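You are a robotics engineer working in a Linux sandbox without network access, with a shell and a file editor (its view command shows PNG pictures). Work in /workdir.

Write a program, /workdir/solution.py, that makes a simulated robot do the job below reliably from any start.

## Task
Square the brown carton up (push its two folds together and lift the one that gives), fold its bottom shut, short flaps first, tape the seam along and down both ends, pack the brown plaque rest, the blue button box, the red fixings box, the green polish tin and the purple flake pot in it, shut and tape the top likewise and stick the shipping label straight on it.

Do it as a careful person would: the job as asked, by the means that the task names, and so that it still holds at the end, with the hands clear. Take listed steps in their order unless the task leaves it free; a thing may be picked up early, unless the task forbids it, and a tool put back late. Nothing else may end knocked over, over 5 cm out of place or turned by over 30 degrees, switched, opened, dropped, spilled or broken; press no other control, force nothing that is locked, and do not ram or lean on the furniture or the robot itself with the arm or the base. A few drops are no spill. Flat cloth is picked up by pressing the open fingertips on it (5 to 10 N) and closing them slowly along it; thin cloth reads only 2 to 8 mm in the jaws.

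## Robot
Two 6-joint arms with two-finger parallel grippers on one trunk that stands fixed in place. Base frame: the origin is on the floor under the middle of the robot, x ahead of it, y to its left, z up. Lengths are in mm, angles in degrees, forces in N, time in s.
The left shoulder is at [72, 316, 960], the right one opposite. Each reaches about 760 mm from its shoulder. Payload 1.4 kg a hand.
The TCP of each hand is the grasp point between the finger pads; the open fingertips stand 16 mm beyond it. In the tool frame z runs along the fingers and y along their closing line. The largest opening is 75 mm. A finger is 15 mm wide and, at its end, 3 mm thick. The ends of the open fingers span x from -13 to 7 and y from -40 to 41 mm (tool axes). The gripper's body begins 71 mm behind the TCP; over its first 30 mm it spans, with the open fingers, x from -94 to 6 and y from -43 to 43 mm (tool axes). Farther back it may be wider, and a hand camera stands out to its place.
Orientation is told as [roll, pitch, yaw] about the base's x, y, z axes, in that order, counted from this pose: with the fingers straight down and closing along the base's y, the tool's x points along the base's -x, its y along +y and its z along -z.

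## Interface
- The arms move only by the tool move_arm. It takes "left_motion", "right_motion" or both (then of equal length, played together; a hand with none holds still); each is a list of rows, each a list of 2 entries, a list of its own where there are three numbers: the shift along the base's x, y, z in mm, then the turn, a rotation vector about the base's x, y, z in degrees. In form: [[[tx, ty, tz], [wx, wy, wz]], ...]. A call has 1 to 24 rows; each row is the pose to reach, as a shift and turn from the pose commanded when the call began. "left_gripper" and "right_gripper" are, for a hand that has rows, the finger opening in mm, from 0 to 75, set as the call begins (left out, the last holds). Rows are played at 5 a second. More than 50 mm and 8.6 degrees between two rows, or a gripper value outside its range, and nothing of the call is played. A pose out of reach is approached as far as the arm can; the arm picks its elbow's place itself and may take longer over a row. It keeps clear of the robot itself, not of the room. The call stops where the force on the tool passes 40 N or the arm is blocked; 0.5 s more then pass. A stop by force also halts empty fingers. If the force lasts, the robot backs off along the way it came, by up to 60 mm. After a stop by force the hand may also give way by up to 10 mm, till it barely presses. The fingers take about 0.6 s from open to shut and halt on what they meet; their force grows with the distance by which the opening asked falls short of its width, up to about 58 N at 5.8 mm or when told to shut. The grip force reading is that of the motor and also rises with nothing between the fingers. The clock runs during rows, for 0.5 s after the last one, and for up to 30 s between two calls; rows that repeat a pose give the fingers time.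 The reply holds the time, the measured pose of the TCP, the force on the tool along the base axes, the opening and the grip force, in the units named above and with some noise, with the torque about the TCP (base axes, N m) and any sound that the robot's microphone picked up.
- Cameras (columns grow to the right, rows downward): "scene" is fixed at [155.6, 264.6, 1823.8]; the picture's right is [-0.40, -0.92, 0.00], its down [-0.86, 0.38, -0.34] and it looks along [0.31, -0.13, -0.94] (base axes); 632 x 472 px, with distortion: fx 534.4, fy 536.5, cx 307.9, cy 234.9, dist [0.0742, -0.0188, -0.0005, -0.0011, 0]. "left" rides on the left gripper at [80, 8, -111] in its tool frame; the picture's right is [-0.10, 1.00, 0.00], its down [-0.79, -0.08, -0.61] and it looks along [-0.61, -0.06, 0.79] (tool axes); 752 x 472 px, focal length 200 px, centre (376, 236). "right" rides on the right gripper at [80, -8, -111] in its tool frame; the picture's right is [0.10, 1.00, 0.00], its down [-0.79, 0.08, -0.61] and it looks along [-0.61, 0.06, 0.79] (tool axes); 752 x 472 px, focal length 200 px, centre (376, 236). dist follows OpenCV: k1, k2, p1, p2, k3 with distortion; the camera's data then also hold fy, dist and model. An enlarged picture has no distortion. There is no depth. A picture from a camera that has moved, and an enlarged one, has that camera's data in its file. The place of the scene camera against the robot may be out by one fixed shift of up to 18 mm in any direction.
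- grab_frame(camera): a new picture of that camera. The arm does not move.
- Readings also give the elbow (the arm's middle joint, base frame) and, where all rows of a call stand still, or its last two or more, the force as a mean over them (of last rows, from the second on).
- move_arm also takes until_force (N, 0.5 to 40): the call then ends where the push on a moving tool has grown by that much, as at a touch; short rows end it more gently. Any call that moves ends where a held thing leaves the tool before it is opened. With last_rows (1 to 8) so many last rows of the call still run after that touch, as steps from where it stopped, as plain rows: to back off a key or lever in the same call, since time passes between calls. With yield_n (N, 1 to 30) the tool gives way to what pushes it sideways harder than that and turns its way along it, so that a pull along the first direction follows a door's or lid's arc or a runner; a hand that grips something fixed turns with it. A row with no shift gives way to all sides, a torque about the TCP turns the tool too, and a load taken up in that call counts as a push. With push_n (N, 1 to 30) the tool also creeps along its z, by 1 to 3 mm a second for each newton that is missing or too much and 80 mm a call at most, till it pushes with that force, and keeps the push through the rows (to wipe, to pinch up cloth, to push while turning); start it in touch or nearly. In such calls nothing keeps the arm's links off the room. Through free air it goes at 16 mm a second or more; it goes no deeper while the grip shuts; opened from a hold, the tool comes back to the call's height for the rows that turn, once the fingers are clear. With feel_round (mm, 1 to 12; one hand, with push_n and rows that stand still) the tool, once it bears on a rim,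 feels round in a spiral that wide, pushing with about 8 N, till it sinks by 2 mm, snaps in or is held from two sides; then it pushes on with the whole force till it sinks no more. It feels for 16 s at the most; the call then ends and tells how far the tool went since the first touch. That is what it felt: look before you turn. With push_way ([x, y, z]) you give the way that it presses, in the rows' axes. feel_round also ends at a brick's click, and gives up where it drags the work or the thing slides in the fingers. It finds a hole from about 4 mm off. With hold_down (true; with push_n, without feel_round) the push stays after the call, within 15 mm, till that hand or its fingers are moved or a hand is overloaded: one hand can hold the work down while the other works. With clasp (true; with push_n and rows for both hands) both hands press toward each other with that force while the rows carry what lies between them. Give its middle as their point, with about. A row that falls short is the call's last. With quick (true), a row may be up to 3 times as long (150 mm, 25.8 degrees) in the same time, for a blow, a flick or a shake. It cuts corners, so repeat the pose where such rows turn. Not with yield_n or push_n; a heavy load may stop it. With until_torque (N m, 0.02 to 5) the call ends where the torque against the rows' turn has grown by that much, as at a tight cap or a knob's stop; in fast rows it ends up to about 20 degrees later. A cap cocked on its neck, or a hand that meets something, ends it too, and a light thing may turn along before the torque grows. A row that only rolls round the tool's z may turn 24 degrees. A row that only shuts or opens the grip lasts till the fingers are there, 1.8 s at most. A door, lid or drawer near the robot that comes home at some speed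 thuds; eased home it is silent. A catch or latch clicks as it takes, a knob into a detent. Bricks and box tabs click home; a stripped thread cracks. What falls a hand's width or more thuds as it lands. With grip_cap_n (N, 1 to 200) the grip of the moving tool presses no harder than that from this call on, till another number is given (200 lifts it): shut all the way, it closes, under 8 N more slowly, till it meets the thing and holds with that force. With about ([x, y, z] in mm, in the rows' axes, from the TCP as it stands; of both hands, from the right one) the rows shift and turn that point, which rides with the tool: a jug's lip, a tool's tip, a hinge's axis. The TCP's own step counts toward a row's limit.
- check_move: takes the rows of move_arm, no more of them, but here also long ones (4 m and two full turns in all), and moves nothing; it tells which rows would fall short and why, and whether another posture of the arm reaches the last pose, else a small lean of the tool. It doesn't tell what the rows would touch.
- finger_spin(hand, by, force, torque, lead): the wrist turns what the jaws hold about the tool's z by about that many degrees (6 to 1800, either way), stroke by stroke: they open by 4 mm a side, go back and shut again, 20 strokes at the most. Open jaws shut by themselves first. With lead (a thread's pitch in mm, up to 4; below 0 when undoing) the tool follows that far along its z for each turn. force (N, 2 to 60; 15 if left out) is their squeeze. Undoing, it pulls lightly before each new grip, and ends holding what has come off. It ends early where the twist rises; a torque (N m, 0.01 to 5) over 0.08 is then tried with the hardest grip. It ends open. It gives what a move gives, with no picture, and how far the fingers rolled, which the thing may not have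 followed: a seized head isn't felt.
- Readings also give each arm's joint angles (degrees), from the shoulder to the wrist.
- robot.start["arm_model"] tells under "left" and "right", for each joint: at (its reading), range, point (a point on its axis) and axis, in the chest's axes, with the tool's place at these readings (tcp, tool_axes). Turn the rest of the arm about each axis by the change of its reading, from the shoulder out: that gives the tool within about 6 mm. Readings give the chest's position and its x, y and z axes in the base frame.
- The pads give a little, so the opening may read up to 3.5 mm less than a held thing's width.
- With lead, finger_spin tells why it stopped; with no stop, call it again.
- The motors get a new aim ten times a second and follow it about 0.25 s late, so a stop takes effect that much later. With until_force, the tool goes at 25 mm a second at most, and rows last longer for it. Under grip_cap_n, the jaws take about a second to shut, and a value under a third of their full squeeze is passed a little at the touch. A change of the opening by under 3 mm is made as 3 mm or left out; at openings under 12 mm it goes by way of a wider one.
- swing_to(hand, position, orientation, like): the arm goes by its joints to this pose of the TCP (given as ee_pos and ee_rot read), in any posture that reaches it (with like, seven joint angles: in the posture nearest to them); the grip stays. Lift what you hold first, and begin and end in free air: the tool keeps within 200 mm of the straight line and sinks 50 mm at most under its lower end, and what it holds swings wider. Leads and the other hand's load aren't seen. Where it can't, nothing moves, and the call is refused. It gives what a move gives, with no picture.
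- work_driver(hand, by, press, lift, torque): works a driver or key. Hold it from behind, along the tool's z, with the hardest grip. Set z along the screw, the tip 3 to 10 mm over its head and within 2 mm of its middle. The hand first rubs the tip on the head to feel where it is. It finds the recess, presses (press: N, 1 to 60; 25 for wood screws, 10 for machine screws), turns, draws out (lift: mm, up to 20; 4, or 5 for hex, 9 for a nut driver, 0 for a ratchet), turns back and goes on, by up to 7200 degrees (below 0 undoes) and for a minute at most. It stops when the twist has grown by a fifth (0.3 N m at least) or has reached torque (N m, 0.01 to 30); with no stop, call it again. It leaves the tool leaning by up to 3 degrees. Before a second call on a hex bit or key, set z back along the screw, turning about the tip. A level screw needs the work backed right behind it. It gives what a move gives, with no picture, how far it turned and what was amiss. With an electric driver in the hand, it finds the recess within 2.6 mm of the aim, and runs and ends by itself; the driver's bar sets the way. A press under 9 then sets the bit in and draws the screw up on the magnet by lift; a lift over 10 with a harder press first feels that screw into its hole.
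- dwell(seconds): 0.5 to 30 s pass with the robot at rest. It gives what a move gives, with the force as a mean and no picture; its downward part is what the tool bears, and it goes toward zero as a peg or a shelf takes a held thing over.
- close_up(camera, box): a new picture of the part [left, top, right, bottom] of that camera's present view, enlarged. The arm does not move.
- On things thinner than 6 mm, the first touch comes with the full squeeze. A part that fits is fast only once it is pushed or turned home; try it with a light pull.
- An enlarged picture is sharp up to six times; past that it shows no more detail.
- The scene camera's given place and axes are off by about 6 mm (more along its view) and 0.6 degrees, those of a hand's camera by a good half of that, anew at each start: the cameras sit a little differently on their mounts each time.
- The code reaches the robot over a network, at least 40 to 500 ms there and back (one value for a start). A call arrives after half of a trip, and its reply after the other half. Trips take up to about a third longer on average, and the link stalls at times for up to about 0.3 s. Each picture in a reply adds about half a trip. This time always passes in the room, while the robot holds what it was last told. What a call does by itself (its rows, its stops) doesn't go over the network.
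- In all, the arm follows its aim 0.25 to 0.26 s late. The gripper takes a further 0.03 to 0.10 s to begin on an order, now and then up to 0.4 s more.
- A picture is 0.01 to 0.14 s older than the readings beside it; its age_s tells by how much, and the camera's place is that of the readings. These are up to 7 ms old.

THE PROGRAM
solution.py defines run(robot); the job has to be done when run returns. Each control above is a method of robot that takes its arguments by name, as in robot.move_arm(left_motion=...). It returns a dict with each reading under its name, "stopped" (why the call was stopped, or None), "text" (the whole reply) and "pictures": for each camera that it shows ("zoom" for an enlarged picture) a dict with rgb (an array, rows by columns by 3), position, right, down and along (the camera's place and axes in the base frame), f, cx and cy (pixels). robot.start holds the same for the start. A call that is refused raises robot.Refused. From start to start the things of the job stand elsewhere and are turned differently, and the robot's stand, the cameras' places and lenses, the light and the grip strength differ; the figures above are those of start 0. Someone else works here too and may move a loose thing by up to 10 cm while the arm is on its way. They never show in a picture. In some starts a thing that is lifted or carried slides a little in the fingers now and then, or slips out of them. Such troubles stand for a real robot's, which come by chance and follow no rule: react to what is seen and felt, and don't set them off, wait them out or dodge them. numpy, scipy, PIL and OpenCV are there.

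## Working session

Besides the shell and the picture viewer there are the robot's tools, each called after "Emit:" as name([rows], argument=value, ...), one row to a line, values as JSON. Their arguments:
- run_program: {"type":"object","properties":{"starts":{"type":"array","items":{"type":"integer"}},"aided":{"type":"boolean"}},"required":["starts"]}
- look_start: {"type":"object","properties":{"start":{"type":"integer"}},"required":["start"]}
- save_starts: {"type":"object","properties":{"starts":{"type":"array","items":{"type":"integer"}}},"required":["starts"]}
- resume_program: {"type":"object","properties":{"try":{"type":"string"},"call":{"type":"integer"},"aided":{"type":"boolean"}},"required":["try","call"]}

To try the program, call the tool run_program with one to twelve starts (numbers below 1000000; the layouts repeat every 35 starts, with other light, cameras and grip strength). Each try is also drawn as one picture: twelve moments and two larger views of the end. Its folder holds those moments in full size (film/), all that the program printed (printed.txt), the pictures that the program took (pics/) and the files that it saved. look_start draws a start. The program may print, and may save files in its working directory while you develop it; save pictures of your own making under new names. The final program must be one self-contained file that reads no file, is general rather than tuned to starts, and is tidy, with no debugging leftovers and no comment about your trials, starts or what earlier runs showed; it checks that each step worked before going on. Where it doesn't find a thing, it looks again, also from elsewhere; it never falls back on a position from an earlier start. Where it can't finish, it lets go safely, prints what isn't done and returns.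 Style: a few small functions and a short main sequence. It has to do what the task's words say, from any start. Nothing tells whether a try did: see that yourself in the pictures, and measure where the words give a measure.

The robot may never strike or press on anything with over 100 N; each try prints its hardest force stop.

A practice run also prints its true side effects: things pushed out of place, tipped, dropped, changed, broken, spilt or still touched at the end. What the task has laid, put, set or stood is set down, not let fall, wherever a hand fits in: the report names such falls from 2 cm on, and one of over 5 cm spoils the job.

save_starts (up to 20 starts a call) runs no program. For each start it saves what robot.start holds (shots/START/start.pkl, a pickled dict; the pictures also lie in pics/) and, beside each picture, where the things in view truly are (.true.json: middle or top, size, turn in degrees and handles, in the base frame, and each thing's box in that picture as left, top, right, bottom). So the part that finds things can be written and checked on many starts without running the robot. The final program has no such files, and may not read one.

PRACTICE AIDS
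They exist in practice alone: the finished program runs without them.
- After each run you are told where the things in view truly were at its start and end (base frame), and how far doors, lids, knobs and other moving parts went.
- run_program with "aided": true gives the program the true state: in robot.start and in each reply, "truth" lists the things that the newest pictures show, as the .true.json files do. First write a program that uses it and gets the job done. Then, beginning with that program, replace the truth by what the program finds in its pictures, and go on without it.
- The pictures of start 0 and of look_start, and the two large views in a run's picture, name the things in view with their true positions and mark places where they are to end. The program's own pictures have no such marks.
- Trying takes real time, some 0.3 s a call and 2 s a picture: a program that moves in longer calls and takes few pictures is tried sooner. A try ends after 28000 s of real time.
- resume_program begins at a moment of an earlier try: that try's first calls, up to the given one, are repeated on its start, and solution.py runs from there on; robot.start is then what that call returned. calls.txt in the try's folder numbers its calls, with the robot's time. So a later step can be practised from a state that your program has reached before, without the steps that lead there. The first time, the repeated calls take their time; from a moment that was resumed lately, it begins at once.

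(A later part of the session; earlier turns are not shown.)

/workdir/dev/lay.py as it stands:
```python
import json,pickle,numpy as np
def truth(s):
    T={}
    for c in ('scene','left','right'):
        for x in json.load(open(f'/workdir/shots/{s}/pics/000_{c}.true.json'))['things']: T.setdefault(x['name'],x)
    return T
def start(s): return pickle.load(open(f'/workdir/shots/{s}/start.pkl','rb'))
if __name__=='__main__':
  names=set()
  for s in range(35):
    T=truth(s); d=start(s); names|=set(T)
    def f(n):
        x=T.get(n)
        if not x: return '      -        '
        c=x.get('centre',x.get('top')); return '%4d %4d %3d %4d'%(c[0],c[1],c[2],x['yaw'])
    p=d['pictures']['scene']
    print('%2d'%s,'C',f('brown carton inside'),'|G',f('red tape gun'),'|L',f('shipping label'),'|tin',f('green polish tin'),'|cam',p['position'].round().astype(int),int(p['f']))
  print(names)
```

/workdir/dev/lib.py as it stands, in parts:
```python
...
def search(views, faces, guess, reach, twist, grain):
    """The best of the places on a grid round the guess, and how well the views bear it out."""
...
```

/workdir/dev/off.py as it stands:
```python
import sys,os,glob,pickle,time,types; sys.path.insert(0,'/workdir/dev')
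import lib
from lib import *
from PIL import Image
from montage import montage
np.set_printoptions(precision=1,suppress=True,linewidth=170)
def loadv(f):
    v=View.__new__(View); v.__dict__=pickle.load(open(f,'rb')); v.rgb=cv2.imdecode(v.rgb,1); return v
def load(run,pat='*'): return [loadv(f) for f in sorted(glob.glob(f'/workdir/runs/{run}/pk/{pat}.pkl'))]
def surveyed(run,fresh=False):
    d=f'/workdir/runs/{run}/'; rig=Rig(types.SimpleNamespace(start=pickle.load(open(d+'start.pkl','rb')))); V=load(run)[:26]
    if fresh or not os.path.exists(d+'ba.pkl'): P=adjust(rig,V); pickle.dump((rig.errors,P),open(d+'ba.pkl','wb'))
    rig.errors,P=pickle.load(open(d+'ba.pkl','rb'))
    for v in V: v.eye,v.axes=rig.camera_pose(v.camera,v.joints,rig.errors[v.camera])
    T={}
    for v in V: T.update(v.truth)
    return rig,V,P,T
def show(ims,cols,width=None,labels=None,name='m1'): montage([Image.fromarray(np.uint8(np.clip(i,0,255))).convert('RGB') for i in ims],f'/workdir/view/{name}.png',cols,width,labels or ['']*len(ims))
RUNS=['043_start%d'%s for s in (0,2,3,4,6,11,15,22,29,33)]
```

```bash
cd /workdir/dev; cat src/5_pack* src/9_main*; cat harness.py; cat mk.py; cat ../S ../L
```

```text
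# ---------------------------------------------------------------- packing

PAD, GRIP_HEIGHT = 8 * Z, 15
SPREAD = {angle: standing(UPRIGHT, (angle, 0)) for angle in (-35, -40)}
# Each thing's place in the carton, with the tilt and lean at which the hand fits in there.
BERTHS = dict(zip(ITEMS, [(40, 30, 0, 12), (-24, 55, -7, 0), (38, -76, 38, 8), (-24, -80, 40, 0), (-24, -24, 12, 0)]))


def spread_flaps(rig, carton):
    """Bends the short flaps outward to let a hand in."""
    def flap(hand, angle, up=0):
        point = (0, SIDE[hand] * (LENGTH / 2 - 4 + 55 * sin(angle)), UPRIGHT + DEPTH + 55 * cos(angle) + up)
        return carton.aim(point, finger(hand, 10))

    rig.both(flap, [(-45, 80), (-45,)], grip=0)
    rig.both(flap, [(0,), (30,), (60,), (90,)], step=20, rest=10)
    rig.both(flap, [(30, 10), (30, 90)])


def from_shoulder(place):
    """The place's distance and direction from the left arm's foot."""
    return np.hypot(place.x - 60, place.y - 300), np.degrees(np.arctan2(place.y - 300, place.x - 60))


def lies_in(place, area, length, width):
    x, y, _ = (place.at() - area.at()) @ area.axes
    return abs(x) < length / 2 and abs(y) < width / 2


def grasp_for(rig, bench, item, place):
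    """A grasp within reach and clear of the carton, tilted as nearly as may be as for packing: tilt and aim."""
    yaws = place.yaw + vec(0, 180) if item.outline is rectangle else from_shoulder(place)[1] + vec(0, -30, 30, -60, -90)
    bulges = vec((-95, 45, -60), (-95, -45, -60), (100, 20, -130), (100, -10, -130)) - PAD
    height = BOARD * lies_in(place, bench.order, 200 + item.width, 320 + item.width) + GRIP_HEIGHT
    for tilt in sorted(range(-6, 52, 3), key=lambda tilt: abs(tilt - BERTHS[item][2])):
        for lean in (0, 7, -7):
            for yaw in yaws:
                aim = Aim(place.at(z=height + abs(lean) / 3), pointing(yaw, tilt, lean), at=PAD)
                if rig.room("left", aim) > 1 and (aim.point + bulges @ aim.axes.T)[:, 1].min() > bench.carton.y + 185:
                    return tilt, aim


def draw_nearer(rig, item, place):
    """Hooks a fingertip over the far edge of the thing, near one end, and rakes it toward the arm."""
    def hook(back, up, force=ZERO):
        lean = np.interp(distance + beyond - back, (600, 700, 745), (28, 48, 66))
        return hitch.aim((beyond - back, 0, BOARD + item.height + up), pointing(90, 0, -lean), force)

    hitch = min((place.moved(end * .25 * item.length) for end in (1, -1)), key=from_shoulder)
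    distance, direction = from_shoulder(hitch)
    hitch, way = hitch._replace(yaw=direction), np.interp(distance, (520, 700), (60, 130))
    beyond = 11 + next(x for x in range(item.length) if not lies_in(hitch.moved(x), place, item.length, item.width))
    rig.move([hook(30, 120), hook(0, 20)], grip=0)
    rig.move([hook(0, -4, -Z), hook(10, -4, vec(-2, 0, -2)), hook(way, -6, vec(-2, 0, -2)), hook(way, 10)], step=8)
    rig.move([hook(way, 100)])
    return Place(*(place.at() - way * hitch.axes[:, 0])[:2], place.yaw)


def take_item(rig, bench, item):
    """Grips the thing and gives the hand's tilt."""
    place = bench.items[item]
    for _ in range(7):
        distance, direction = from_shoulder(place)
        rig.move([place._replace(yaw=direction).aim((-60, 0, 230), pointing(0, np.interp(distance, (450, 720), (0, 45))))],
                 grip=min(item.width + 24, 75), rest=1)
        twist = 90 * (item.outline is rectangle)
        place = bench.items[item] = locate(rig, item.name, {0: item_shape(item)}, place, ["left"], twist=twist)[1]
        grasp = grasp_for(rig, bench, item, place)
        if not grasp:
            place = draw_nearer(rig, item, place)
            continue
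        tilt, aim = grasp
        rig.move([aim._replace(point=aim.point + up * Z) for up in (190, 60)])
        rig.move([aim], step=9, rest=1)
        if abs(rig.grip("left", 0, 15) - item.width) < 7:
            return tilt
        rig.grip("left", 75)
        rig.move(rig.shifted("left", 190 * Z))
    raise Failed(f"the {item.name} cannot be gripped")


def put_item(rig, carton, item, taken_at):
    """Lowers the thing to its berth. Taken at another tilt, it lands on one end and swivels flat in the fingers."""
    def inside(up, slant=0, share=1):
        shift = item.length / 2 * vec(0, np.sign(slant) * (cos(slant) - 1), sin(abs(slant)))
        return carton.aim(vec(share * x, y, 2 * CARD + GRIP_HEIGHT + up) + shift, pointing(-90, tilt, lean), at=PAD)

    x, y, tilt, lean = BERTHS[item]
    rig.move(rig.shifted("left", 30 * Z, 210 * Z))
    rig.swing(left=inside(215, taken_at - tilt, .5))
    rig.move([inside(110, 0, .5), inside(25, taken_at - tilt)], step=30)
    rig.move([inside(0, share * (taken_at - tilt)) for share in (1, .5, 0)], step=8, rest=1)
    rig.grip("left", item.width + 9)
    rig.move([inside(45), inside(110, 0, .5), inside(225, 0, .5)], step=30)


def pack_item(rig, bench, item):
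    tilt = None
    for _ in range(5):
        see_carton(rig, bench, SPREAD)
        with rig.backing_off():
            if tilt is None or abs(rig.width("left") - item.width) > 7:
                tilt = take_item(rig, bench, item)
            return put_item(rig, bench.carton, item, tilt)
    raise Failed(f"the {item.name} cannot be packed")


def pack(rig, bench):
    bring(rig, bench, UPRIGHT, standing(UPRIGHT), bench.packing)
    spread_flaps(rig, bench.carton)
    for item in sorted(ITEMS, key=lambda item: from_shoulder(bench.items[item])):
        pack_item(rig, bench, item)
    see_carton(rig, bench, SPREAD)


# ---------------------------------------------------------------- the label

def take_label(rig, bench):
    def at_end(x, z):
        return bench.label.aim((x, 0, LABEL_HEIGHT + z), pointing(-90, 0, 57))

    rig.swing(right=at_end(-70, 110), grip=24, rest=1)
    bench.label = locate(rig, "label", {0: label_shape(LABEL_HEIGHT)}, bench.label, ["right"])[1]
    rig.move(right=[at_end(-90, 50), at_end(-78, 6)], rest=1)
    rig.move(right=[at_end(-41, 6)], step=10, rest=1)
    rig.grip("right", 0)
    rig.move(right=[at_end(x, z) for x, z in ((-41, 15), (-38, 35), (-30, 60), (-40, 100), (-60, 140))], step=6)


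def stick_label(rig, bench):
    def hang(x, z):
        return goal.aim((x, 0, top + z), pointing(-90, 0, 65))

    def dab(x, z=2, force=6, y=0):
        return goal.aim((x, y, top + z), finger("left", 50), -force * Z)

    goal, top = bench.carton.moved(yaw=90).moved(y=-40), UPRIGHT + DEPTH + 4
    take_label(rig, bench)
    rig.move([dab(40, 60, 0, 110)], rig.shifted("right", 30 * Z) + [hang(-35, 150), hang(-35, 90)], rest=1)
    rig.move(right=[hang(-33, 65), hang(-33, 45), hang(-37, 25), hang(-41, 10)], step=6)
    rig.move([dab(20, 30, 0), dab(20)], step=15, rest=2)
    rig.move(right=[hang(-41, 14)], grip=12, rest=3)
    rig.move(right=[hang(-75, 20)], step=6)
    rig.move(right=[hang(-120, 60)])
    for last, x in ((20, -5), (-5, -28), (-28, -48), (-48, 45)):
        rig.move([dab(last, 22, 0), dab(x, 22, 0), dab(x)], step=15, rest=1)
    rig.move([dab(45, 25, 0), dab(40, 60, 0, 110)])
    stand_back(rig, bench.spot.y)


STEPS = [("square the carton up", square_up), ("stand it bottom up", stand_bottom_up), ("shut and tape its bottom", shut_bottom),
         ("stand it upright", stand_upright), ("pack it", pack), ("shut and tape its top", shut_top), ("label it", stick_label)]


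def run(robot):
    rig = Rig(robot)
    bench = Bench(rig)
    for _, step in STEPS:
        step(rig, bench)
import sys,os,pickle,time,traceback,copy
np.set_printoptions(precision=1,suppress=True,linewidth=170)
sys.stdout=open('log.txt','w',buffering=1)
H=dict(n=0,truth={},fresh={},t0=time.time(),seen={})
_call=Rig.call; _look=Rig.look; _best=best_fit; _locate=locate
def call(s,c,**k):
    H['n']+=1; r=_call(s,c,**k); H['t']=s.reply.get('time',0)
    notes=[l[:170] for l in r.get('text','').split('\n') if not l.startswith(('left_','right_','time','chest')) and 'joints allow' not in l and 'stops so far' not in l] if c not in('grab_frame','close_up') else []
    if notes: print('  NOTE',H['n'],notes)
    if c in('move_arm','dwell'): print('    .',H['n'],'t%.0f'%H['t'],[f.name+':%d'%f.lineno for f in traceback.extract_stack() if f.name not in('call','play','move','both','swing','grip','wait','roll')][-1],*['%s %s e%s F%s w%.0f'%(h[0],s.where(h,s.aim[h].at).round().astype(int),(s.where(h,s.aim[h].at)-s.aim[h].point).round().astype(int),np.round(s.reply[h+'_wrist_force']).astype(int),s.width(h)) for h in SIDE if h+'_motion' in k])
    if r.get('truth') and c in('grab_frame','close_up'): H['fresh']={x['name'].replace('brown carton ','').replace('brown carton','carton'):x for x in r['truth']}; H['truth'].update(H['fresh']); H['seen'].update(H['fresh'])
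    if c=='move_arm' and H.get('film'): snap(s)
    return r
def cart(T):
    out=''
    for a,b in (('left wall','right wall'),('carton','back wall')):
        if a in T and b in T: out=' true %s'%((vec(*T[a]['centre'])+T[b]['centre'])/2).astype(int)
    if 'carton' in T: out+=' yaw %d tilt %d'%(T['carton']['yaw'],T['carton']['tilt'])
    return out+' '+' '.join('%s%d'%(''.join(w[0] for w in n.split()[:2]),x['now']) for n,x in sorted(T.items()) if 'now' in x and n not in('left wall','back wall') and (abs(x['now'])>=1 or 'wall' in n))
def snap(rig,cam=None,at=None,r=None):
    f=H.get('film') or (0,(430,0,80),260,'scene',()); c=vec(*(at if at is not None else f[1])); r=r or f[2]
    v=rig.look(cam or f[3],c+r*vec(X,-X,Y,-Y)*(.75,1,0)); T=v.truth
    print('   snap',v.n,cart(T),*['| %s %s y%d t%d'%(n[:10],vec(*x['centre']).astype(int),x.get('yaw',0),x.get('tilt',0)) for n,x in T.items() if any(w in n for w in f[4]) and 'centre' in x]); return v
def film(n,at=(430,0,80),r=260,cam='scene',names=()):
    global MOST_ROWS
    MOST_ROWS=n or 24; H['film']=n and (n,at,r,cam,names)
def look(s,cam,points=None):
    v=_look(s,cam,points); v.n=H['n']; v.truth=H['fresh']; os.makedirs('pk',exist_ok=True)
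    d=dict(v.__dict__); d['rgb']=cv2.imencode('.png',d['rgb'])[1]; pickle.dump(d,open('pk/%03d_%s.pkl'%(H['n'],cam),'wb')); return v
def locate(rig,name,*a,**k): H['name']=name; H['seen']={}; return _locate(rig,name,*a,**k)
def best_fit(views,shapes,guess,reach,twist):
    t=time.process_time(); r=_best(views,shapes,guess,reach,twist); T=H['seen']; out=''
    pickle.dump(([v.n for v in views],shapes,tuple(guess),reach,twist,r[0],tuple(r[1]),r[2],H['name']),open('pk/%03d.fit'%H['n'],'wb'))
    if H['name']=='carton' and T: out=cart(T)
    else: out=''.join(' true %s yaw %s tilt %s'%(x.get('centre'),x.get('yaw'),x.get('tilt')) for n,x in T.items() if H['name'] in n and 'feeder' not in n)
    print('SEE',H['n'],'t%.0f'%H['t'],H['name'],r[0],vec(*r[1]),'off',vec(*r[1])-guess,'s%.2f cpu%.0f'%(r[2],time.process_time()-t)+out); return r
Rig.call=call; Rig.look=look
def keep(rig,bench,label):
    H['rb']=rig,bench
    d={k:v for k,v in rig.__dict__.items() if k not in('robot','reply','wide')}; d['aim']={h:tuple(a) for h,a in rig.aim.items()}; d['wide']={c:v.__dict__ for c,v in rig.wide.items()}
    b={k:tuple(v) for k,v in bench.__dict__.items() if isinstance(v,Place)}
    pickle.dump((d,b,[tuple(p) for p in bench.items.values()],{k:v for k,v in rig.reply.items() if k!='pictures'}),open('state_%d.pkl'%H['n'],'wb')); print('==',H['n'],'t%.0f'%H['t'],'real %.0f'%(time.time()-H['t0']),label)
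def resumed(robot,run,n):
    d,b,items,reply=pickle.load(open(f'/workdir/runs/{run}/state_{n}.pkl','rb')); rig=Rig.__new__(Rig); rig.__dict__=d; rig.robot=robot; rig.reply=reply; H['n']=n; H['t']=reply['time']
    rig.aim={h:Aim(*a) for h,a in d['aim'].items()}
    for c,x in list(d['wide'].items()): rig.wide[c]=View.__new__(View); rig.wide[c].__dict__=x
    bench=Bench.__new__(Bench); bench.__dict__={k:Place(*v) for k,v in b.items()}; bench.items={i:Place(*p) for i,p in zip(ITEMS,items)}; H['rb']=rig,bench; return rig,bench
def kept(f):
    def g(rig,bench,*a,**k): keep(rig,bench,f.__name__); return f(rig,bench,*a,**k)
    return g
for _n in 'turn_over bring fold_short_flaps fold_long_flaps take_gun return_gun take_item'.split(): globals()[_n]=kept(globals()[_n])
STEPS=[(a,kept(f)) for a,f in STEPS]
def rest_of(rig,bench,first,last=99):
    for _,f in STEPS[first:last]: f(rig,bench)
main=run
def run(robot):
    try: main(robot)
    except BaseException as e: print('EXC',repr(e)[:300],['%s:%d'%(f.name,f.lineno) for f in traceback.extract_tb(e.__traceback__)][-7:])
    if 'rb' in H: keep(*H['rb'],'end')

def inspect(rig,bench,floor):
    seam=bench.carton.moved(yaw=90); top=floor+105
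    def box(x): return vec(*[seam.at(x,y,z) for y in(-95,95) for z in(top-110,top+10)])
    print('  TABS near',rig.look('left',box(-123)).n,end=' ')
    rig.swing(left=Aim(seam.at(150,110,top+60),pointing(-110,10,20)),rest=2); print('far',rig.look('left',box(123)).n)
    rig.swing(left=Aim(seam.at(-130,90,top+60),pointing(-40,20)),rest=2); print('  TABS near',rig.look('left',box(-123)).n); stand_back(rig,bench.spot.y)
_sat=shut_and_tape
def shut_and_tape(rig,bench,floor): _sat(rig,bench,floor); inspect(rig,bench,floor)
"""mk.py [harness file]: build solution.py (plus dev/lib.py for offline use)"""
import glob,sys
src=''.join(open(f).read() for f in sorted(glob.glob('/workdir/dev/src/*.py'))).rstrip()+'\n'
open('/workdir/dev/lib.py','w').write(src)
if len(sys.argv)>1: src+='\n\n'+open('/workdir/dev/harness.py').read()+'\n'+(sys.stdin.read() if sys.argv[1]=='-' else '')
open('/workdir/solution.py','w').write(src)
#!/bin/bash
# summary of last batch
cd /workdir; ./L 'EXC|stopped in|reach|thud|== .*end' | grep -v '^Backing' | sed 's/ (the readings are from after the stop)//; s/; the commanded pose is now the measured one//g; s/the force on the tool passed its limit at//g; s/'"'"'g:[0-9]*'"'"', //g' | cut -c1-230
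#!/bin/bash
# ./L [grep pattern]: logs of the last run
n=$(ls /workdir/runs | tail -1 | cut -c1-3)
for d in $(ls -dv /workdir/runs/${n}_*); do echo "## $(basename $d)"; grep -E "${1:-.}" $d/log.txt; done; date +%T
```

```bash
cd /workdir/dev; cat g12.py; python g12.py; cat ed.py; cat dry.py | head -80
```

```text
from off import *
import lay
sys.argv=sys.argv[:1]
import dry
rig=Rig(types.SimpleNamespace(start=lay.start(0)))
for x,y,yaw in ((425,-45,-81),(445,-45,-81),(425,-20,-75),(425,0,-70)):
  seam=Place(x,y,yaw+90); top=106; wall=135
  def roller(x, z, slope, force=ZERO): return seam.aim((x, 0, top + z), turn(90 * X) @ turn(-slope * Z) @ GUN_HAND, force, ROLLER)
  for st in ((-wall-5,18,40),(-wall-5,-14,40),(-wall,-60,40,8*X),(-wall-5,18,33),(-wall-5,-14,30),(-wall,-35,30,8*X),(-wall,-56,34,8*X),(wall+17,-57,73)):
    a=roller(*st); rig.load['right']=GUN_WEIGHT; q=rig.solve('right',a); rig.load['right']=0,ZERO; q0=rig.solve('right',a._replace(force=ZERO))
    p,R=forward('right',q); cam=p+R@vec(87,-8,-124); P=dry.hand_pts('right',q0,22); p,R=forward('right',q0)
    P=np.r_[P,[[*(p+R@((vec(gx,-29,0)-GUN_GRIP)@GUN_HAND)),0] for gx in (-150,-100,-60,-30)]]; P[:,2]-=740
    print(x,y,yaw,st[:3],'q',q0.round(),'cam-shoulder %d'%np.linalg.norm(cam-vec(60,-300,960)),'plate %d'%dry.boxd(P,Place(0,0,0),280,800,100,160),'room %.0f'%rig.room('right',a))
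425 -45 -81 (-140, 18, 40) q [ 19. -43. 171. -11.  22. 104.] cam-shoulder 161 plate 72 room -2
425 -45 -81 (-140, -14, 40) q [ 17. -29. 171. -14.  18.  95.] cam-shoulder 142 plate 62 room -8
425 -45 -81 (-135, -60, 40) q [ 13.  -4. 171. -27.  12.  82.] cam-shoulder 109 plate 27 room -12
425 -45 -81 (-140, 18, 33) q [ 18. -43. 171.  -5.  19.  93.] cam-shoulder 141 plate 69 room -9
425 -45 -81 (-140, -14, 30) q [ 10. -21. 171.  -2.   9.  64.] cam-shoulder 85 plate 40 room -18
425 -45 -81 (-135, -35, 30) q [ 10. -10. 171.  -9.   9.  60.] cam-shoulder 75 plate 19 room -44
425 -45 -81 (-135, -56, 34) q [ 10.  -1. 171. -19.   9.  64.] cam-shoulder 80 plate 9 room -37
425 -45 -81 (152, -57, 73) q [11. 58. 57. 39. 15. 99.] cam-shoulder 506 plate 382 room 6
445 -45 -81 (-140, 18, 40) q [ 16. -35. 170. -19.  20. 104.] cam-shoulder 160 plate 87 room 1
445 -45 -81 (-140, -14, 40) q [ 16. -23. 171. -25.  18.  98.] cam-shoulder 143 plate 69 room -4
445 -45 -81 (-135, -60, 40) q [ 14.   0. 171. -39.  15.  90.] cam-shoulder 122 plate 31 room -7
445 -45 -81 (-140, 18, 33) q [ 16. -35. 171. -15.  19.  94.] cam-shoulder 139 plate 77 room -6
445 -45 -81 (-140, -14, 30) q [ 11. -18. 171. -15.  11.  74.] cam-shoulder 96 plate 41 room -14
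445 -45 -81 (-135, -35, 30) q [ 10.  -5. 171. -23.   9.  68.] cam-shoulder 87 plate 18 room -16
445 -45 -81 (-135, -56, 34) q [ 11.   2. 171. -33.  11.  75.] cam-shoulder 97 plate 15 room -15
445 -45 -81 (152, -57, 73) q [11. 64. 44. 45. 15. 99.] cam-shoulder 523 plate 401 room -2
425 -20 -75 (-140, 18, 40) q [ 16. -33. 167.  -8.  15.  94.] cam-shoulder 153 plate 82 room 4
425 -20 -75 (-140, -14, 40) q [ 16. -22. 171. -20.  15.  92.] cam-shoulder 130 plate 60 room -1
425 -20 -75 (-135, -60, 40) q [ 15.   0. 171. -35.  12.  83.] cam-shoulder 109 plate 22 room -5
425 -20 -75 (-140, 18, 33) q [ 16. -35. 171. -11.  14.  88.] cam-shoulder 125 plate 67 room -3
425 -20 -75 (-140, -14, 30) q [ 12. -17. 171. -10.   9.  66.] cam-shoulder 84 plate 35 room -11
425 -20 -75 (-135, -35, 30) q [ 12.  -6. 171. -18.   9.  63.] cam-shoulder 79 plate 15 room -12
425 -20 -75 (-135, -56, 34) q [ 13.   3. 171. -28.   9.  69.] cam-shoulder 86 plate 6 room -9
425 -20 -75 (152, -57, 73) q [15. 64. 44. 46. 14. 97.] cam-shoulder 520 plate 383 room -17
425 0 -70 (-140, 18, 40) q [ 15. -22. 157.  11.  10.  73.] cam-shoulder 154 plate 89 room 2
425 0 -70 (-140, -14, 40) q [ 15. -15. 162.  -1.  10.  73.] cam-shoulder 131 plate 64 room 2
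425 0 -70 (-135, -60, 40) q [ 15.   3. 166. -23.  11.  74.] cam-shoulder 110 plate 23 room 2
425 0 -70 (-140, 18, 33) q [ 15. -26. 165.   0.  10.  73.] cam-shoulder 120 plate 70 room 1
425 0 -70 (-140, -14, 30) q [ 14. -13. 171. -17.   9.  68.] cam-shoulder 84 plate 31 room -2
425 0 -70 (-135, -35, 30) q [ 14.  -2. 171. -26.   9.  66.] cam-shoulder 83 plate 11 room -3
425 0 -70 (-135, -56, 34) q [ 15.   6. 171. -36.  10.  72.] cam-shoulder 92 plate 4 room -0
425 0 -70 (152, -57, 73) q [ 18.  65.  44.  40.  14. 101.] cam-shoulder 523 plate 376 room -30
import glob,sys
def ed(*pairs):
    for a,b in zip(pairs[::2],pairs[1::2]):
        fs=[f for f in glob.glob('/workdir/dev/src/*.py') if a in open(f).read()]
        if len(fs)!=1 or open(fs[0]).read().count(a)!=1: print('NO UNIQUE MATCH',len(fs),a[:70]); continue
        s=open(fs[0]).read(); open(fs[0],'w').write(s.replace(a,b))
"""kinematic dry run over the layouts: worst IK miss and clearance per primitive"""
from off import *
import lay,inspect,collections
def tp(T,n):
    x=T[n]; p=Place(*x['centre'][:2],x['yaw'])
    if n=='brown carton': p=p.moved(85,0,90)
    if n in('packing board','shipping label','label feeder'): p=p.moved(0,0,90)
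    return p
def hand_pts(h,q,w):
    p,R,O,A=chain(h,q); s=SIDE[h]
    P=[(x,y*k,z) for k in (1,-1) for x,y,z in ((7,w/2+23,-53),(-25,w/2+7,-13),(-50,w/2+16,-35),(-95,w/2+23,-55),(-94,43,-73),(-94,43,-88),(6,43,-73),(6,43,-88))]+[(87+a,8*s+b,-124+c) for a in(-14,14) for b in(-14,14) for c in(-14,14)]
    P=np.array(P)@R.T+p; n=s*A[4]
    return np.r_[np.c_[P,np.zeros(len(P))],[[*(O[5]+n*k),29] for k in (0,65)],[[*(p+R@vec(-44,0,-115)),28]],[[*O[3],30]]]
def boxd(P,pl,sx,sy,z0,z1):
    d=(P[:,:3]-pl.at(z=(z0+z1)/2))@pl.axes; e=abs(d)-vec(sx,sy,z1-z0)/2
    return (np.linalg.norm(np.maximum(e,0),axis=1)+np.minimum(e.max(1),0)-P[:,3]).min()
def cyld(P,c,r,z1):
    e=np.c_[np.hypot(*(P[:,:2]-c[:2]).T)-r,P[:,2]-z1]; return (np.linalg.norm(np.maximum(e,0),axis=1)+np.minimum(e.max(1),0)-P[:,3]).min()
class Dry(Rig):
    fake=0
    def call(s,c,**k): return dict(text='',stopped=None)
    def width(s,h): return s.fake
    def where(s,h,at=None): return ZERO
    def solve(s,h,aim):
        q=Rig.solve(s,h,aim); L=s.load[h]; s.load[h]=(0,ZERO); q0=Rig.solve(s,h,aim._replace(force=ZERO)) if aim.force.any() or L[0] else q; s.load[h]=L
        p,R=s.true_pose(h,q0); s.note('lean',-np.linalg.norm(turn_of(R@aim.axes.T))*(aim.force.any() or aim.point[2]<150),h[0]); s.note('miss',-np.linalg.norm(p+R@aim.at-aim.point),h[0]); return q0
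    def note(s,k,v,what):
        o=s.res[s.stage].get(k)
        if o is None or v<o[0]: s.res[s.stage][k]=(v,what)
    def play(s,paths,grip=None,rest=0,**k):
        for h,path in paths.items():
            if grip is not None: s.w[h]=grip
            for g in path:
                for q in np.linspace(s.joints[h],g,2+int(abs(g-s.joints[h]).max()/8))[1:]:
                    P=hand_pts(h,q,s.w[h]); P[:,2]-=740
                    for n,f in s.obs.items():
                        if n not in s.skip: s.note('gap',f(P),h[0]+':'+n[:9])
                s.joints[h]=g
def dry(n,only=None):
    T=lay.truth(n); rig=Dry(types.SimpleNamespace(start=lay.start(n))); rig.res=collections.defaultdict(dict); rig.w={'left':0,'right':0}; rig.skip=set()
    b=Bench.__new__(Bench); b.carton=tp(T,'brown carton') if 'brown carton' in T else Place(450,20,0); b.label=tp(T,'shipping label'); b.board=b.label.moved(45,72); b.gun=b.label.moved(43,157); b.items={i:tp(T,i.name) for i in ITEMS}
    ob=tp(T,'order board') if 'order board' in T else Place(*np.mean([p[:2] for p in b.items.values()],0),b.items[ITEMS[0]].yaw).moved(12,-5)
    b.order=ob; b.plan({11:395,6:359,27:355,8:345}.get(n,min(b.board.x-210,325)),700); only==['plan'] and print(n,vec(*b.flat),'%.0f'%b.ease_of_opening(b.flat),vec(*b.spot)); rig.obs={'table':lambda P:(P[:,2]-P[:,3]).min(),'oboard':lambda P:boxd(P,ob,200,320,0,15),'roll':lambda P:cyld(P,b.gun.at(39,10),55,73),'roller':lambda P:cyld(P,b.gun.at(135,-35),25,73),'handle':lambda P:boxd(P,b.gun.moved(-92,-18),121,21,0,58),
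      'feeder':lambda P:boxd(P,b.label.moved(14),142,120,0,91),'plate':lambda P:boxd(P,Place(0,0,0),280,800,100,160)}
    for i,p in b.items.items(): rig.obs[i.name]=lambda P,i=i,p=p:boxd(P,p,i.length,i.width,0,15+i.height)
    def st(name,f,*a,skip=(),back=True):
        if only and not any(o in name for o in only): return
        rig.stage=name; rig.skip=set(skip); f(rig,*a)
        if back: stand_back(rig,b.spot.y)
    rig.stage='_'; stand_back(rig,b.spot.y)
    def fake(rig,name,shapes,guess,*a,**k): return list(shapes)[-1],guess
    lib.locate=fake
    def dn(rig,item,place,_f=draw_nearer):
        new=_f(rig,item,place); rig.nd=getattr(rig,'nd',{}); rig.nd[item]=rig.nd.get(item,0)+1; rig.note('drag',-rig.nd[item],''); return new
    lib.draw_nearer=dn
    st('drag',drag_flat,b.carton,b.flat); base=b.flat.moved(0,85); st('prise',prise,base); b.carton=b.spot._replace(x=np.clip(b.spot.x,b.flat.x-40,b.flat.x+40)); st('overbend',overbend,base,18,b.carton,5)
    st('turn1',stand_bottom_up,b)
    for fl,k in ((BOTTOM_UP,'B'),(UPRIGHT,'U')):
        lib.locate=fake; b.carton=b.spot
        st('short'+k,fold_short_flaps,b,fl); st('bring'+k,bring,b,fl,OPEN,b.taping); b.carton=b.taping; st('long'+k,fold_long_flaps,b,fl,back=False); rig.fake=21
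        st('gun'+k,take_gun,b,back=False); st('tape'+k,run_tape,b.carton.moved(yaw=90),fl+105,skip=('roll','roller','handle'),back=False); st('ret'+k,return_gun,b)
        if k=='B':
            st('upright',stand_upright,b); b.carton=b.spot=b.packing; st('spread',spread_flaps,b.spot)
            for i in sorted(ITEMS,key=lambda i:np.hypot(b.items[i].x-60,b.items[i].y-300)):
                rig.fake=i.width; del rig.obs[i.name]; rig.obs['carton']=lambda P:min(boxd(P,b.spot,177,247,0,191),boxd(P,b.spot,170,320,150,185)); lib.locate=fake
                st('take '+i.name[:4],take_item,b,i,back=False)
                for j,(x,y,sx,sy,z) in enumerate(((85,0,4,240,191),(-85,0,4,240,191),(0,120,170,4,108),(0,-120,170,4,108))): rig.obs['wall%d'%j]=lambda P,a=(b.spot.moved(x,y),sx,sy,0,z):boxd(P,*a)
                def flapd(P):
                    d=P[:,:3]-b.spot.at(); u=np.c_[abs(d[:,1])-120,d[:,2]-106]; t=np.clip(u@vec(sin(35),cos(35)),0,85); sg=np.where((u@vec(-cos(35),sin(35))<0)&(t>0)&(t<85),-1,1)
                    return (sg*np.linalg.norm(u-t[:,None]*vec(sin(35),cos(35)),axis=1)-P[:,3]+1e3*((abs(d[:,0])>90)|(u[:,0]>60))).min()
                rig.obs['flap']=flapd
                st('put '+i.name[:4],put_item,b.spot,i,30,skip=['carton'])
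                for j in ['carton','flap']+['wall%d'%j for j in range(4)]: del rig.obs[j]
    st('label',stick_label,b); del rig.res['_']
    return dict(rig.res)
def verbose(n,only):
    mv=Rig.move; sw=Rig.swing
    def rep(s,f):
        s.res[s.stage]={}; f(); r=s.res[s.stage]
        if r['lean'][0]<-4 or r['gap'][0]<10:
```

```bash
cd /workdir; ls runs | tail -30; for d in runs/059_*; do echo "## $d"; grep -E -A1 'run_tape' $d/log.txt | grep -v '^--' | cut -c1-200 | tail -22; done
```

```text
046_start29
047_start29
048_start29
049_start29
050_start29
051_start29
052_start29
053_start29
054_start29
055_start29
056_start29
057_start0
057_start11
057_start15
057_start33
057_start4
057_start6
058_start4
059_start11
059_start14
059_start15
059_start33
059_start4
059_start9
060_start9
061_start9
062_start9
063_start9
064_start11
065_start11
## runs/059_start11
## runs/059_start14
## runs/059_start15
    . 132 t326 run_tape:1002 l [416  -2 184] e[-3 -3 -8] F[-1  2 16] w0 r [295 -71 174] e[-5  0 -2] F[ 0 -2 -3] w22
  NOTE 133 ['heard: rip, rip, snap']
    . 133 t330 run_tape:1004 l [411  -7 182] e[ -8  -8 -10] F[ 9  5 16] w0 r [309 -63 149] e[ 4  7 19] F[-12   0  -1] w22
    . 134 t333 run_tape:1005 l [416  -2 184] e[-3 -3 -8] F[ 0  2 14] w0 r [284 -75 221] e[ 0 -1  1] F[-1  0 -6] w22
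    . 135 t336 run_tape:1006 l [421 101 270] e[ 2  0 -2] F[3 0 0] w0 r [ 576 -235  232] e[-1 -4 -3] F[ 3 -2 -4] w22
== 135 t336 real 572 return_gun
    . 317 t748 run_tape:996 r [ 578 -235  149] e[-1 -8 -3] F[-4  2 -4] w22
    . 318 t750 run_tape:997 r [585 -10 160] e[ 0  2 13] F[-5  0 -5] w22
    . 319 t753 run_tape:998 l [425 -54 100] e[ 0  2 -9] F[ 4  3 14] w0 r [583 -14  66] e[ 2 -1  9] F[-4  0 -4] w22
  NOTE 320 ['heard: rip']
    . 320 t756 run_tape:999 l [431 -50 101] e[ 5  6 -8] F[-2 -4 10] w0 r [561 -18  88] e[-4 -2 -9] F[ 9  1 -5] w22
  NOTE 321 ['heard: rip, rip, rip']
    . 321 t760 run_tape:1000 l [425 -54  99] e[ -1   2 -10] F[ 1  7 16] w0 r [499 -37 118] e[17 -2 -1] F[ 5 -1  3] w22
    . 322 t762 run_tape:1001 l [405   0 100] e[-7  0 -9] F[-1  5 17] w0
  NOTE 323 ['heard: rip, rip, rip']
    . 323 t768 run_tape:1002 l [405   0 100] e[-7 -1 -9] F[-2  4 18] w0 r [292 -80  96] e[-5 -3  3] F[ 0  0 -2] w22
    . 324 t769 run_tape:1002 l [405   0 100] e[-7 -1 -9] F[-3  4 16] w0 r [293 -80  89] e[-4 -3 -4] F[ 0 -1 -2] w22
  NOTE 325 ['heard: rip, snap, rip, snap']
    . 325 t773 run_tape:1004 l [390  -8  99] e[-23  -8 -10] F[ 6  2 15] w0 r [310 -67  68] e[ 9  9 21] F[-12  -2   1] w23
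    . 326 t776 run_tape:1005 l [397  -4 101] e[-16  -5  -8] F[-2 -4 12] w0 r [285 -80 138] e[5 0 1] F[ 0  0 -7] w22
    . 327 t778 run_tape:1006 l [413 100 186] e[ 1  0 -3] F[4 0 0] w0 r [ 578 -233  148] e[-2 -6 -4] F[-4  2 -4] w22
== 327 t778 real 1266 return_gun
## runs/059_start33
    . 132 t325 run_tape:1002 l [421   6 185] e[-4 -2 -7] F[-1  2 17] w0 r [302 -67 189] e[-5 -2 13] F[ 0 -1 -2] w22
    . 133 t326 run_tape:1002 l [421   6 185] e[-4 -2 -7] F[ 0  1 17] w0 r [302 -67 173] e[-6 -2 -3] F[ 0 -2 -3] w22
    . 134 t330 run_tape:1004 l [417   1 182] e[ -8  -8 -10] F[ 9  4 16] w0 r [315 -55 150] e[ 3  9 20] F[-12   0  -1] w22
    . 135 t332 run_tape:1005 l [422   5 185] e[-4 -3 -7] F[ 0  0 15] w0 r [291 -68 222] e[0 0 2] F[ 0  0 -6] w22
    . 136 t335 run_tape:1006 l [431 108 269] e[ 5  0 -3] F[ 0 -1 -2] w0 r [ 581 -229  233] e[-5 -5 -2] F[-3  2 -5] w22
== 136 t335 real 576 return_gun
    . 384 t896 run_tape:996 r [ 581 -230  144] e[-6 -9 -8] F[-2  1 -4] w22
    . 385 t898 run_tape:997 r [595  -7 154] e[-1  0  7] F[-6  0 -4] w22
    . 386 t901 run_tape:998 l [437 -50 100] e[ 1 -1 -9] F[ 5 -2 12] w0 r [587  -9  64] e[-6 -1  7] F[ 0 -1 -2] w22
  NOTE 387 ['heard: rip']
    . 387 t904 run_tape:999 l [443 -46 102] e[ 7  3 -7] F[-2 -8  8] w0 r [570 -12  89] e[-6 -1 -8] F[ 1  1 -4] w22
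  NOTE 388 ['heard: rip, rip']
    . 388 t908 run_tape:1000 l [437 -49 100] e[ 1 -1 -9] F[ 4 -1 13] w0 r [499 -26 121] e[6 3 2] F[ 3 -1  4] w22
    . 389 t910 run_tape:1001 l [415   9 102] e[-9  1 -7] F[-1  7 17] w0
  NOTE 390 ['heard: rip, rip, rip']
    . 390 t916 run_tape:1002 l [415   9 102] e[-9  1 -7] F[-2  6 18] w0 r [296 -68 101] e[-11  -1   8] F[ 1 -1 -2] w22
    . 391 t917 run_tape:1002 l [415   9 102] e[-9  1 -7] F[-1  5 17] w0 r [298 -70  83] e[ -9  -3 -10] F[ 0 -1 -3] w22
  NOTE 392 ['heard: snap, rip, snap, rip, snap']
    . 392 t921 run_tape:1004 l [406   2  99] e[-18  -6 -10] F[ 8  2 16] w0 r [310 -50  72] e[-2 16 25] F[-16  -2   4] w22
    . 393 t924 run_tape:1005 l [412   5 102] e[-12  -3  -7] F[ 0 -3 12] w0 r [288 -71 135] e[-2  0 -2] F[ 0  0 -6] w22
    . 394 t926 run_tape:1006 l [427 108 187] e[ 3  0 -2] F[ 0  0 -2] w0 r [ 582 -225  148] e[-5 -4 -4] F[-2  0 -3] w22
== 394 t926 real 1477 return_gun
## runs/059_start4
    . 133 t346 run_tape:1002 l [418   1 186] e[-4 -2 -6] F[ 0  2 16] w0 r [303 -76 172] e[-3 -2 -4] F[ 0 -1 -3] w22
  NOTE 134 ['heard: rip, rip, snap']
    . 134 t350 run_tape:1004 l [413  -4 184] e[-9 -7 -8] F[ 8  6 18] w0 r [318 -66 151] e[ 8  7 21] F[-11  -2  -1] w23
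    . 135 t352 run_tape:1005 l [418  -1 186] e[-4 -3 -6] F[ 1  1 15] w0 r [289 -80 219] e[ 0 -2 -1] F[ 0  1 -6] w22
    . 136 t355 run_tape:1006 l [424 103 269] e[ 2  1 -3] F[ 3 -1  0] w0 r [ 584 -231  235] e[-4 -5  0] F[-2  0 -3] w22
== 136 t355 real 509 return_gun
    . 331 t832 run_tape:996 r [ 585 -231  150] e[-1 -8 -2] F[-4  1 -4] w22
    . 332 t834 run_tape:997 r [599  -7 160] e[ 8  2 13] F[-4  0 -5] w22
    . 333 t836 run_tape:998 l [432 -54 102] e[ 0 -2 -7] F[ 4 -2 12] w0 r [586 -13  64] e[-2 -3  7] F[-7  0 -5] w22
  NOTE 334 ['heard: rip']
    . 334 t839 run_tape:999 l [439 -49 103] e[ 6  3 -6] F[-4 -6  9] w0 r [568 -16  88] e[-4 -2 -9] F[10  0 -6] w22
  NOTE 335 ['heard: rip, rip']
    . 335 t844 run_tape:1000 l [433 -52 101] e[ 1  0 -8] F[ 1  2 14] w0 r [502 -33 119] e[13 -2  0] F[ 3 -1  4] w22
    . 336 t846 run_tape:1001 l [413   5 103] e[-7  1 -6] F[-1  5 16] w0
  NOTE 337 ['heard: rip, rip, rip']
    . 337 t852 run_tape:1002 l [413   5 102] e[-7  1 -7] F[-1  5 16] w0 r [299 -76  95] e[-5 -5  2] F[-1  0 -3] w22
    . 338 t853 run_tape:1002 l [413   5 103] e[-7  1 -6] F[-1  5 17] w0 r [299 -75  88] e[-5 -3 -5] F[-1 -2 -3] w22
  NOTE 339 ['heard: rip, rip, snap, rip, snap']
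    . 339 t857 run_tape:1004 l [399  -3 101] e[-21  -7  -8] F[ 4  1 16] w0 r [317 -62  67] e[ 9  9 20] F[-11  -1   0] w23
    . 340 t860 run_tape:1005 l [407   2 103] e[-13  -2  -6] F[-2 -4 14] w0 r [286 -77 137] e[-1 -1  0] F[-2  1 -6] w22
    . 341 t863 run_tape:1006 l [422 106 186] e[ 2  1 -3] F[ 1  0 -2] w0 r [ 584 -230  153] e[-2 -7  1] F[ 0  0 -5] w22
== 341 t863 real 1233 return_gun
## runs/059_start9
    . 118 t293 run_tape:996 r [ 585 -236  230] e[ 0 -9 -5] F[ 3 -1 -4] w22
    . 119 t295 run_tape:997 r [598 -14 242] e[ 2  0 12] F[-5  0 -5] w22
    . 120 t297 run_tape:998 l [436 -56 184] e[ 0 -4 -8] F[ 0 -1 15] w0 r [589 -15 149] e[-4 -1  9] F[ 0 -1 -4] w22
  NOTE 121 ['heard: rip']
    . 121 t300 run_tape:999 l [440 -50 185] e[ 5  3 -7] F[-6 -2 14] w0 r [573 -18 175] e[-3 -1 -5] F[ 3  0 -6] w22
  NOTE 122 ['heard: rip, rip']
    . 122 t305 run_tape:1000 l [435 -54 185] e[ 0 -2 -7] F[ 1  1 13] w0 r [507 -31 203] e[14  3  1] F[ 4 -1  4] w22
    . 123 t307 run_tape:1001 l [418   2 185] e[-6 -2 -7] F[ 0  2 17] w0
  NOTE 124 ['heard: rip, rip, rip']
    . 124 t313 run_tape:1002 l [418   2 186] e[-6 -2 -6] F[ 0  3 15] w0 r [301 -71 190] e[-6 -2 14] F[ 0 -2 -2] w22
    . 125 t314 run_tape:1002 l [418   2 186] e[-6 -2 -6] F[-1  2 16] w0 r [300 -72 173] e[-6 -2 -3] F[ 1 -3 -3] w22
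  NOTE 126 ['heard: rip, rip, snap']
    . 126 t318 run_tape:1004 l [415  -3 183] e[-10  -7  -9] F[ 8  4 17] w0 r [317 -62 149] e[ 6  6 19] F[-11   0  -2] w22
    . 127 t320 run_tape:1005 l [419   2 186] e[-6 -2 -6] F[ 0  1 16] w0 r [291 -73 223] e[1 0 3] F[ 0  0 -6] w22
    . 128 t322 run_tape:1006 l [429 104 269] e[ 5  0 -3] F[-1  0 -2] w0 r [ 581 -231  235] e[-3 -4  0] F[-3  2 -5] w22
== 128 t322 real 554 return_gun
```

```bash
cd /workdir; grep -h -E '^SEE.*(tape gun|label)' runs/05[789]_*/log.txt | cut -c1-170; echo; grep -E '^SEE' runs/05[789]_*/log.txt | python3 -c "
import sys,re
for l in sys.stdin:
    m=re.search(r'off \[(.*?)\]',l); v=[float(x) for x in m.group(1).split()]
    if (v[0]**2+v[1]**2)**.5>30: print(l[5:200].rstrip())
"; grep -E 'left the tool' runs/05[789]_*/log.txt | cut -c1-250
```

```text
SEE 143 t368 tape gun lying [ 505.7 -242.     2.8] off [-0.6  0.   1.7] s1.84 cpu1
SEE 129 t365 tape gun lying [ 327.  -323.2    0.6] off [-0.6 -0.6  1.3] s1.54 cpu1
SEE 121 t293 tape gun lying [ 326.4 -323.2    0.9] off [-0.6 -0.6  1.6] s1.45 cpu1
SEE 313 t736 tape gun lying [ 332.7 -323.6   -1.4] off [ 5.7 -1.1 -0.8] s1.51 cpu2
SEE 346 t812 label 0 [ 291.8 -484.3    1.7] off [ 2.3 -2.3  0.7] s1.55 cpu1 true [294.0, -481.0, 830.0] yaw -89.0 tilt 0
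SEE 122 t293 tape gun lying [ 386.  -228.3    4.4] off [-1.2  0.   1.9] s1.49 cpu1
SEE 380 t884 tape gun lying [ 394.6 -230.6    1.6] off [ 7.4 -2.3 -0.8] s1.81 cpu1
SEE 413 t960 label 0 [ 358.5 -390.6    4.2] off [ 0.6 -0.6 -0.7] s2.45 cpu1 true [354.0, -387.0, 830.0] yaw -86.0 tilt 0
SEE 122 t311 tape gun lying [ 482.7 -257.5    1.4] off [-1.6  0.   1.3] s1.01 cpu1
SEE 327 t818 tape gun lying [ 483.3 -258.1   -0.7] off [-1.1 -0.6 -0.8] s1.37 cpu2
SEE 360 t899 label 0 [ 448.7 -418.8    1.8] off [ 0.6 -1.2  0. ] s2.48 cpu1 true [456.0, -414.0, 830.0] yaw -88.0 tilt 0
SEE 114 t280 tape gun lying [ 487.8 -331.1    5. ] off [-1.2 -0.6  2.2] s1.61 cpu2

057_start33/log.txt:SEE 80 t202 carton False [387.4 122.2  -0.9] off [-22.6  25.3  -0.9] s0.35 cpu1 true [386  80 808] yaw -91 tilt 0 rw49
057_start33/log.txt:SEE 84 t206 carton True [284.8  22.3   0.3] off [-125.2  -74.5    0.3] s0.31 cpu4 true [387  80 808] yaw -91 tilt 0 rw49
057_start33/log.txt:SEE 88 t212 carton False [373.2   7.   88.1] off [-36.8 -89.9  88.1] s0.40 cpu14 true [387  80 808] yaw -91 tilt 0 lt1 rw49
057_start4/log.txt:SEE 87 t240 carton False [429.2 181.6  10.7] off [ 19.2 118.5  10.7] s0.35 cpu1 true [443 127 808] yaw -79 tilt 0 lt2
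057_start4/log.txt:SEE 91 t244 carton False [407.1 176.4   9.5] off [ -2.9 113.2   9.5] s0.33 cpu4 true [443 127 808] yaw -79 tilt 0 lt2
057_start4/log.txt:SEE 95 t251 carton False [ 409.4 -137.4   89.3] off [  -0.6 -200.5   89.3] s0.36 cpu14 true [443 127 808] yaw -79 tilt 0 lt2
057_start6/log.txt:SEE 87 t228 carton False [471.5 -22.1   0.9] off [61.5 -1.1  0.9] s0.98 cpu2 true [458 -14 828] yaw -88 tilt 0 rw90
059_start11/log.txt:SEE 87 t176 carton False [466.4 134.1   0. ] off [-29.3 103.7   0. ] s0.34 cpu2 yaw -88 tilt 5
059_start11/log.txt:SEE 91 t179 carton False [454.3 173.2  -2.7] off [-41.4 142.9  -2.7] s0.33 cpu5 yaw -88 tilt 5
059_start11/log.txt:SEE 95 t186 carton False [530.9 146.1   0.2] off [ 35.2 115.7   0.2] s0.31 cpu18 yaw -88 tilt 5
059_start15/log.txt:SEE 265 t607 brown plaque rest 0 [588.  350.3 -94.5] off [-49.1  -1.8  -8.8] s1.27 cpu1 true [596.0, 354.0, 767.0] yaw -95.0 tilt 0
059_start33/log.txt:SEE 317 t719 brown plaque rest 0 [528.2 532.2 -45.5] off [-46.3 -21.9   8.8] s1.78 cpu1 true [521.0, 534.0, 767.0] yaw -45.0 tilt 0
059_start4/log.txt:SEE 279 t680 brown plaque rest 0 [610.8 390.8 -92.5] off [-115.6  -16.4   -0.7] s2.30 cpu1 true [614.0, 392.0, 767.0] yaw -92.0 tilt 0
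059_start9/log.txt:SEE 266 t620 red fixings box 0 [612.5 387.9 -94.6] off [-75.  -20.9   0. ] s2.03 cpu1 true [616.0, 382.0, 770.0] yaw 85.0 tilt 0
059_start9/log.txt:SEE 282 t657 blue button box 0 [693.1 310.3  86.3] off [-69.9  -2.3   1.6] s1.49 cpu1 true [697.0, 304.0, 769.0] yaw 86.0 tilt 0
059_start9/log.txt:SEE 288 t672 blue button box 0 [622.6 307.4  89.3] off [-70.5  -2.9   3. ] s1.69 cpu1 true [626.0, 302.0, 769.0] yaw 89.0 tilt 0
059_start9/log.txt:SEE 306 t716 blue button box 0 [581.4 305.1  92.3] off [-40.   -2.3   3. ] s1.84 cpu1 true [583.0, 300.0, 769.0] yaw 92.0 tilt 0
runs/057_start15/log.txt:  NOTE 255 ['heard: thud', 'stopped in row 6 (left hand): the held thing left the tool; the commanded pose is now the measured one']
runs/057_start15/log.txt:EXC Stopped('stopped in row 6 (left hand): the held thing left the tool; the commanded pose is now the measured one') ['run:1168', 'g:1219', 'pack:1121', 'put_item:1108', 'move:305', 'play:285', 'check:290']
runs/059_start33/log.txt:  NOTE 239 ['stopped in row 5 (left hand): the held thing left the tool; the commanded pose is now the measured one']
runs/059_start33/log.txt:Backing off: stopped in row 5 (left hand): the held thing left the tool; the commanded pose is now the measured one
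runs/059_start33/log.txt:  NOTE 321 ['stopped in row 6 (left hand): the held thing left the tool; the commanded pose is now the measured one']
runs/059_start33/log.txt:Backing off: stopped in row 6 (left hand): the held thing left the tool; the commanded pose is now the measured one
```

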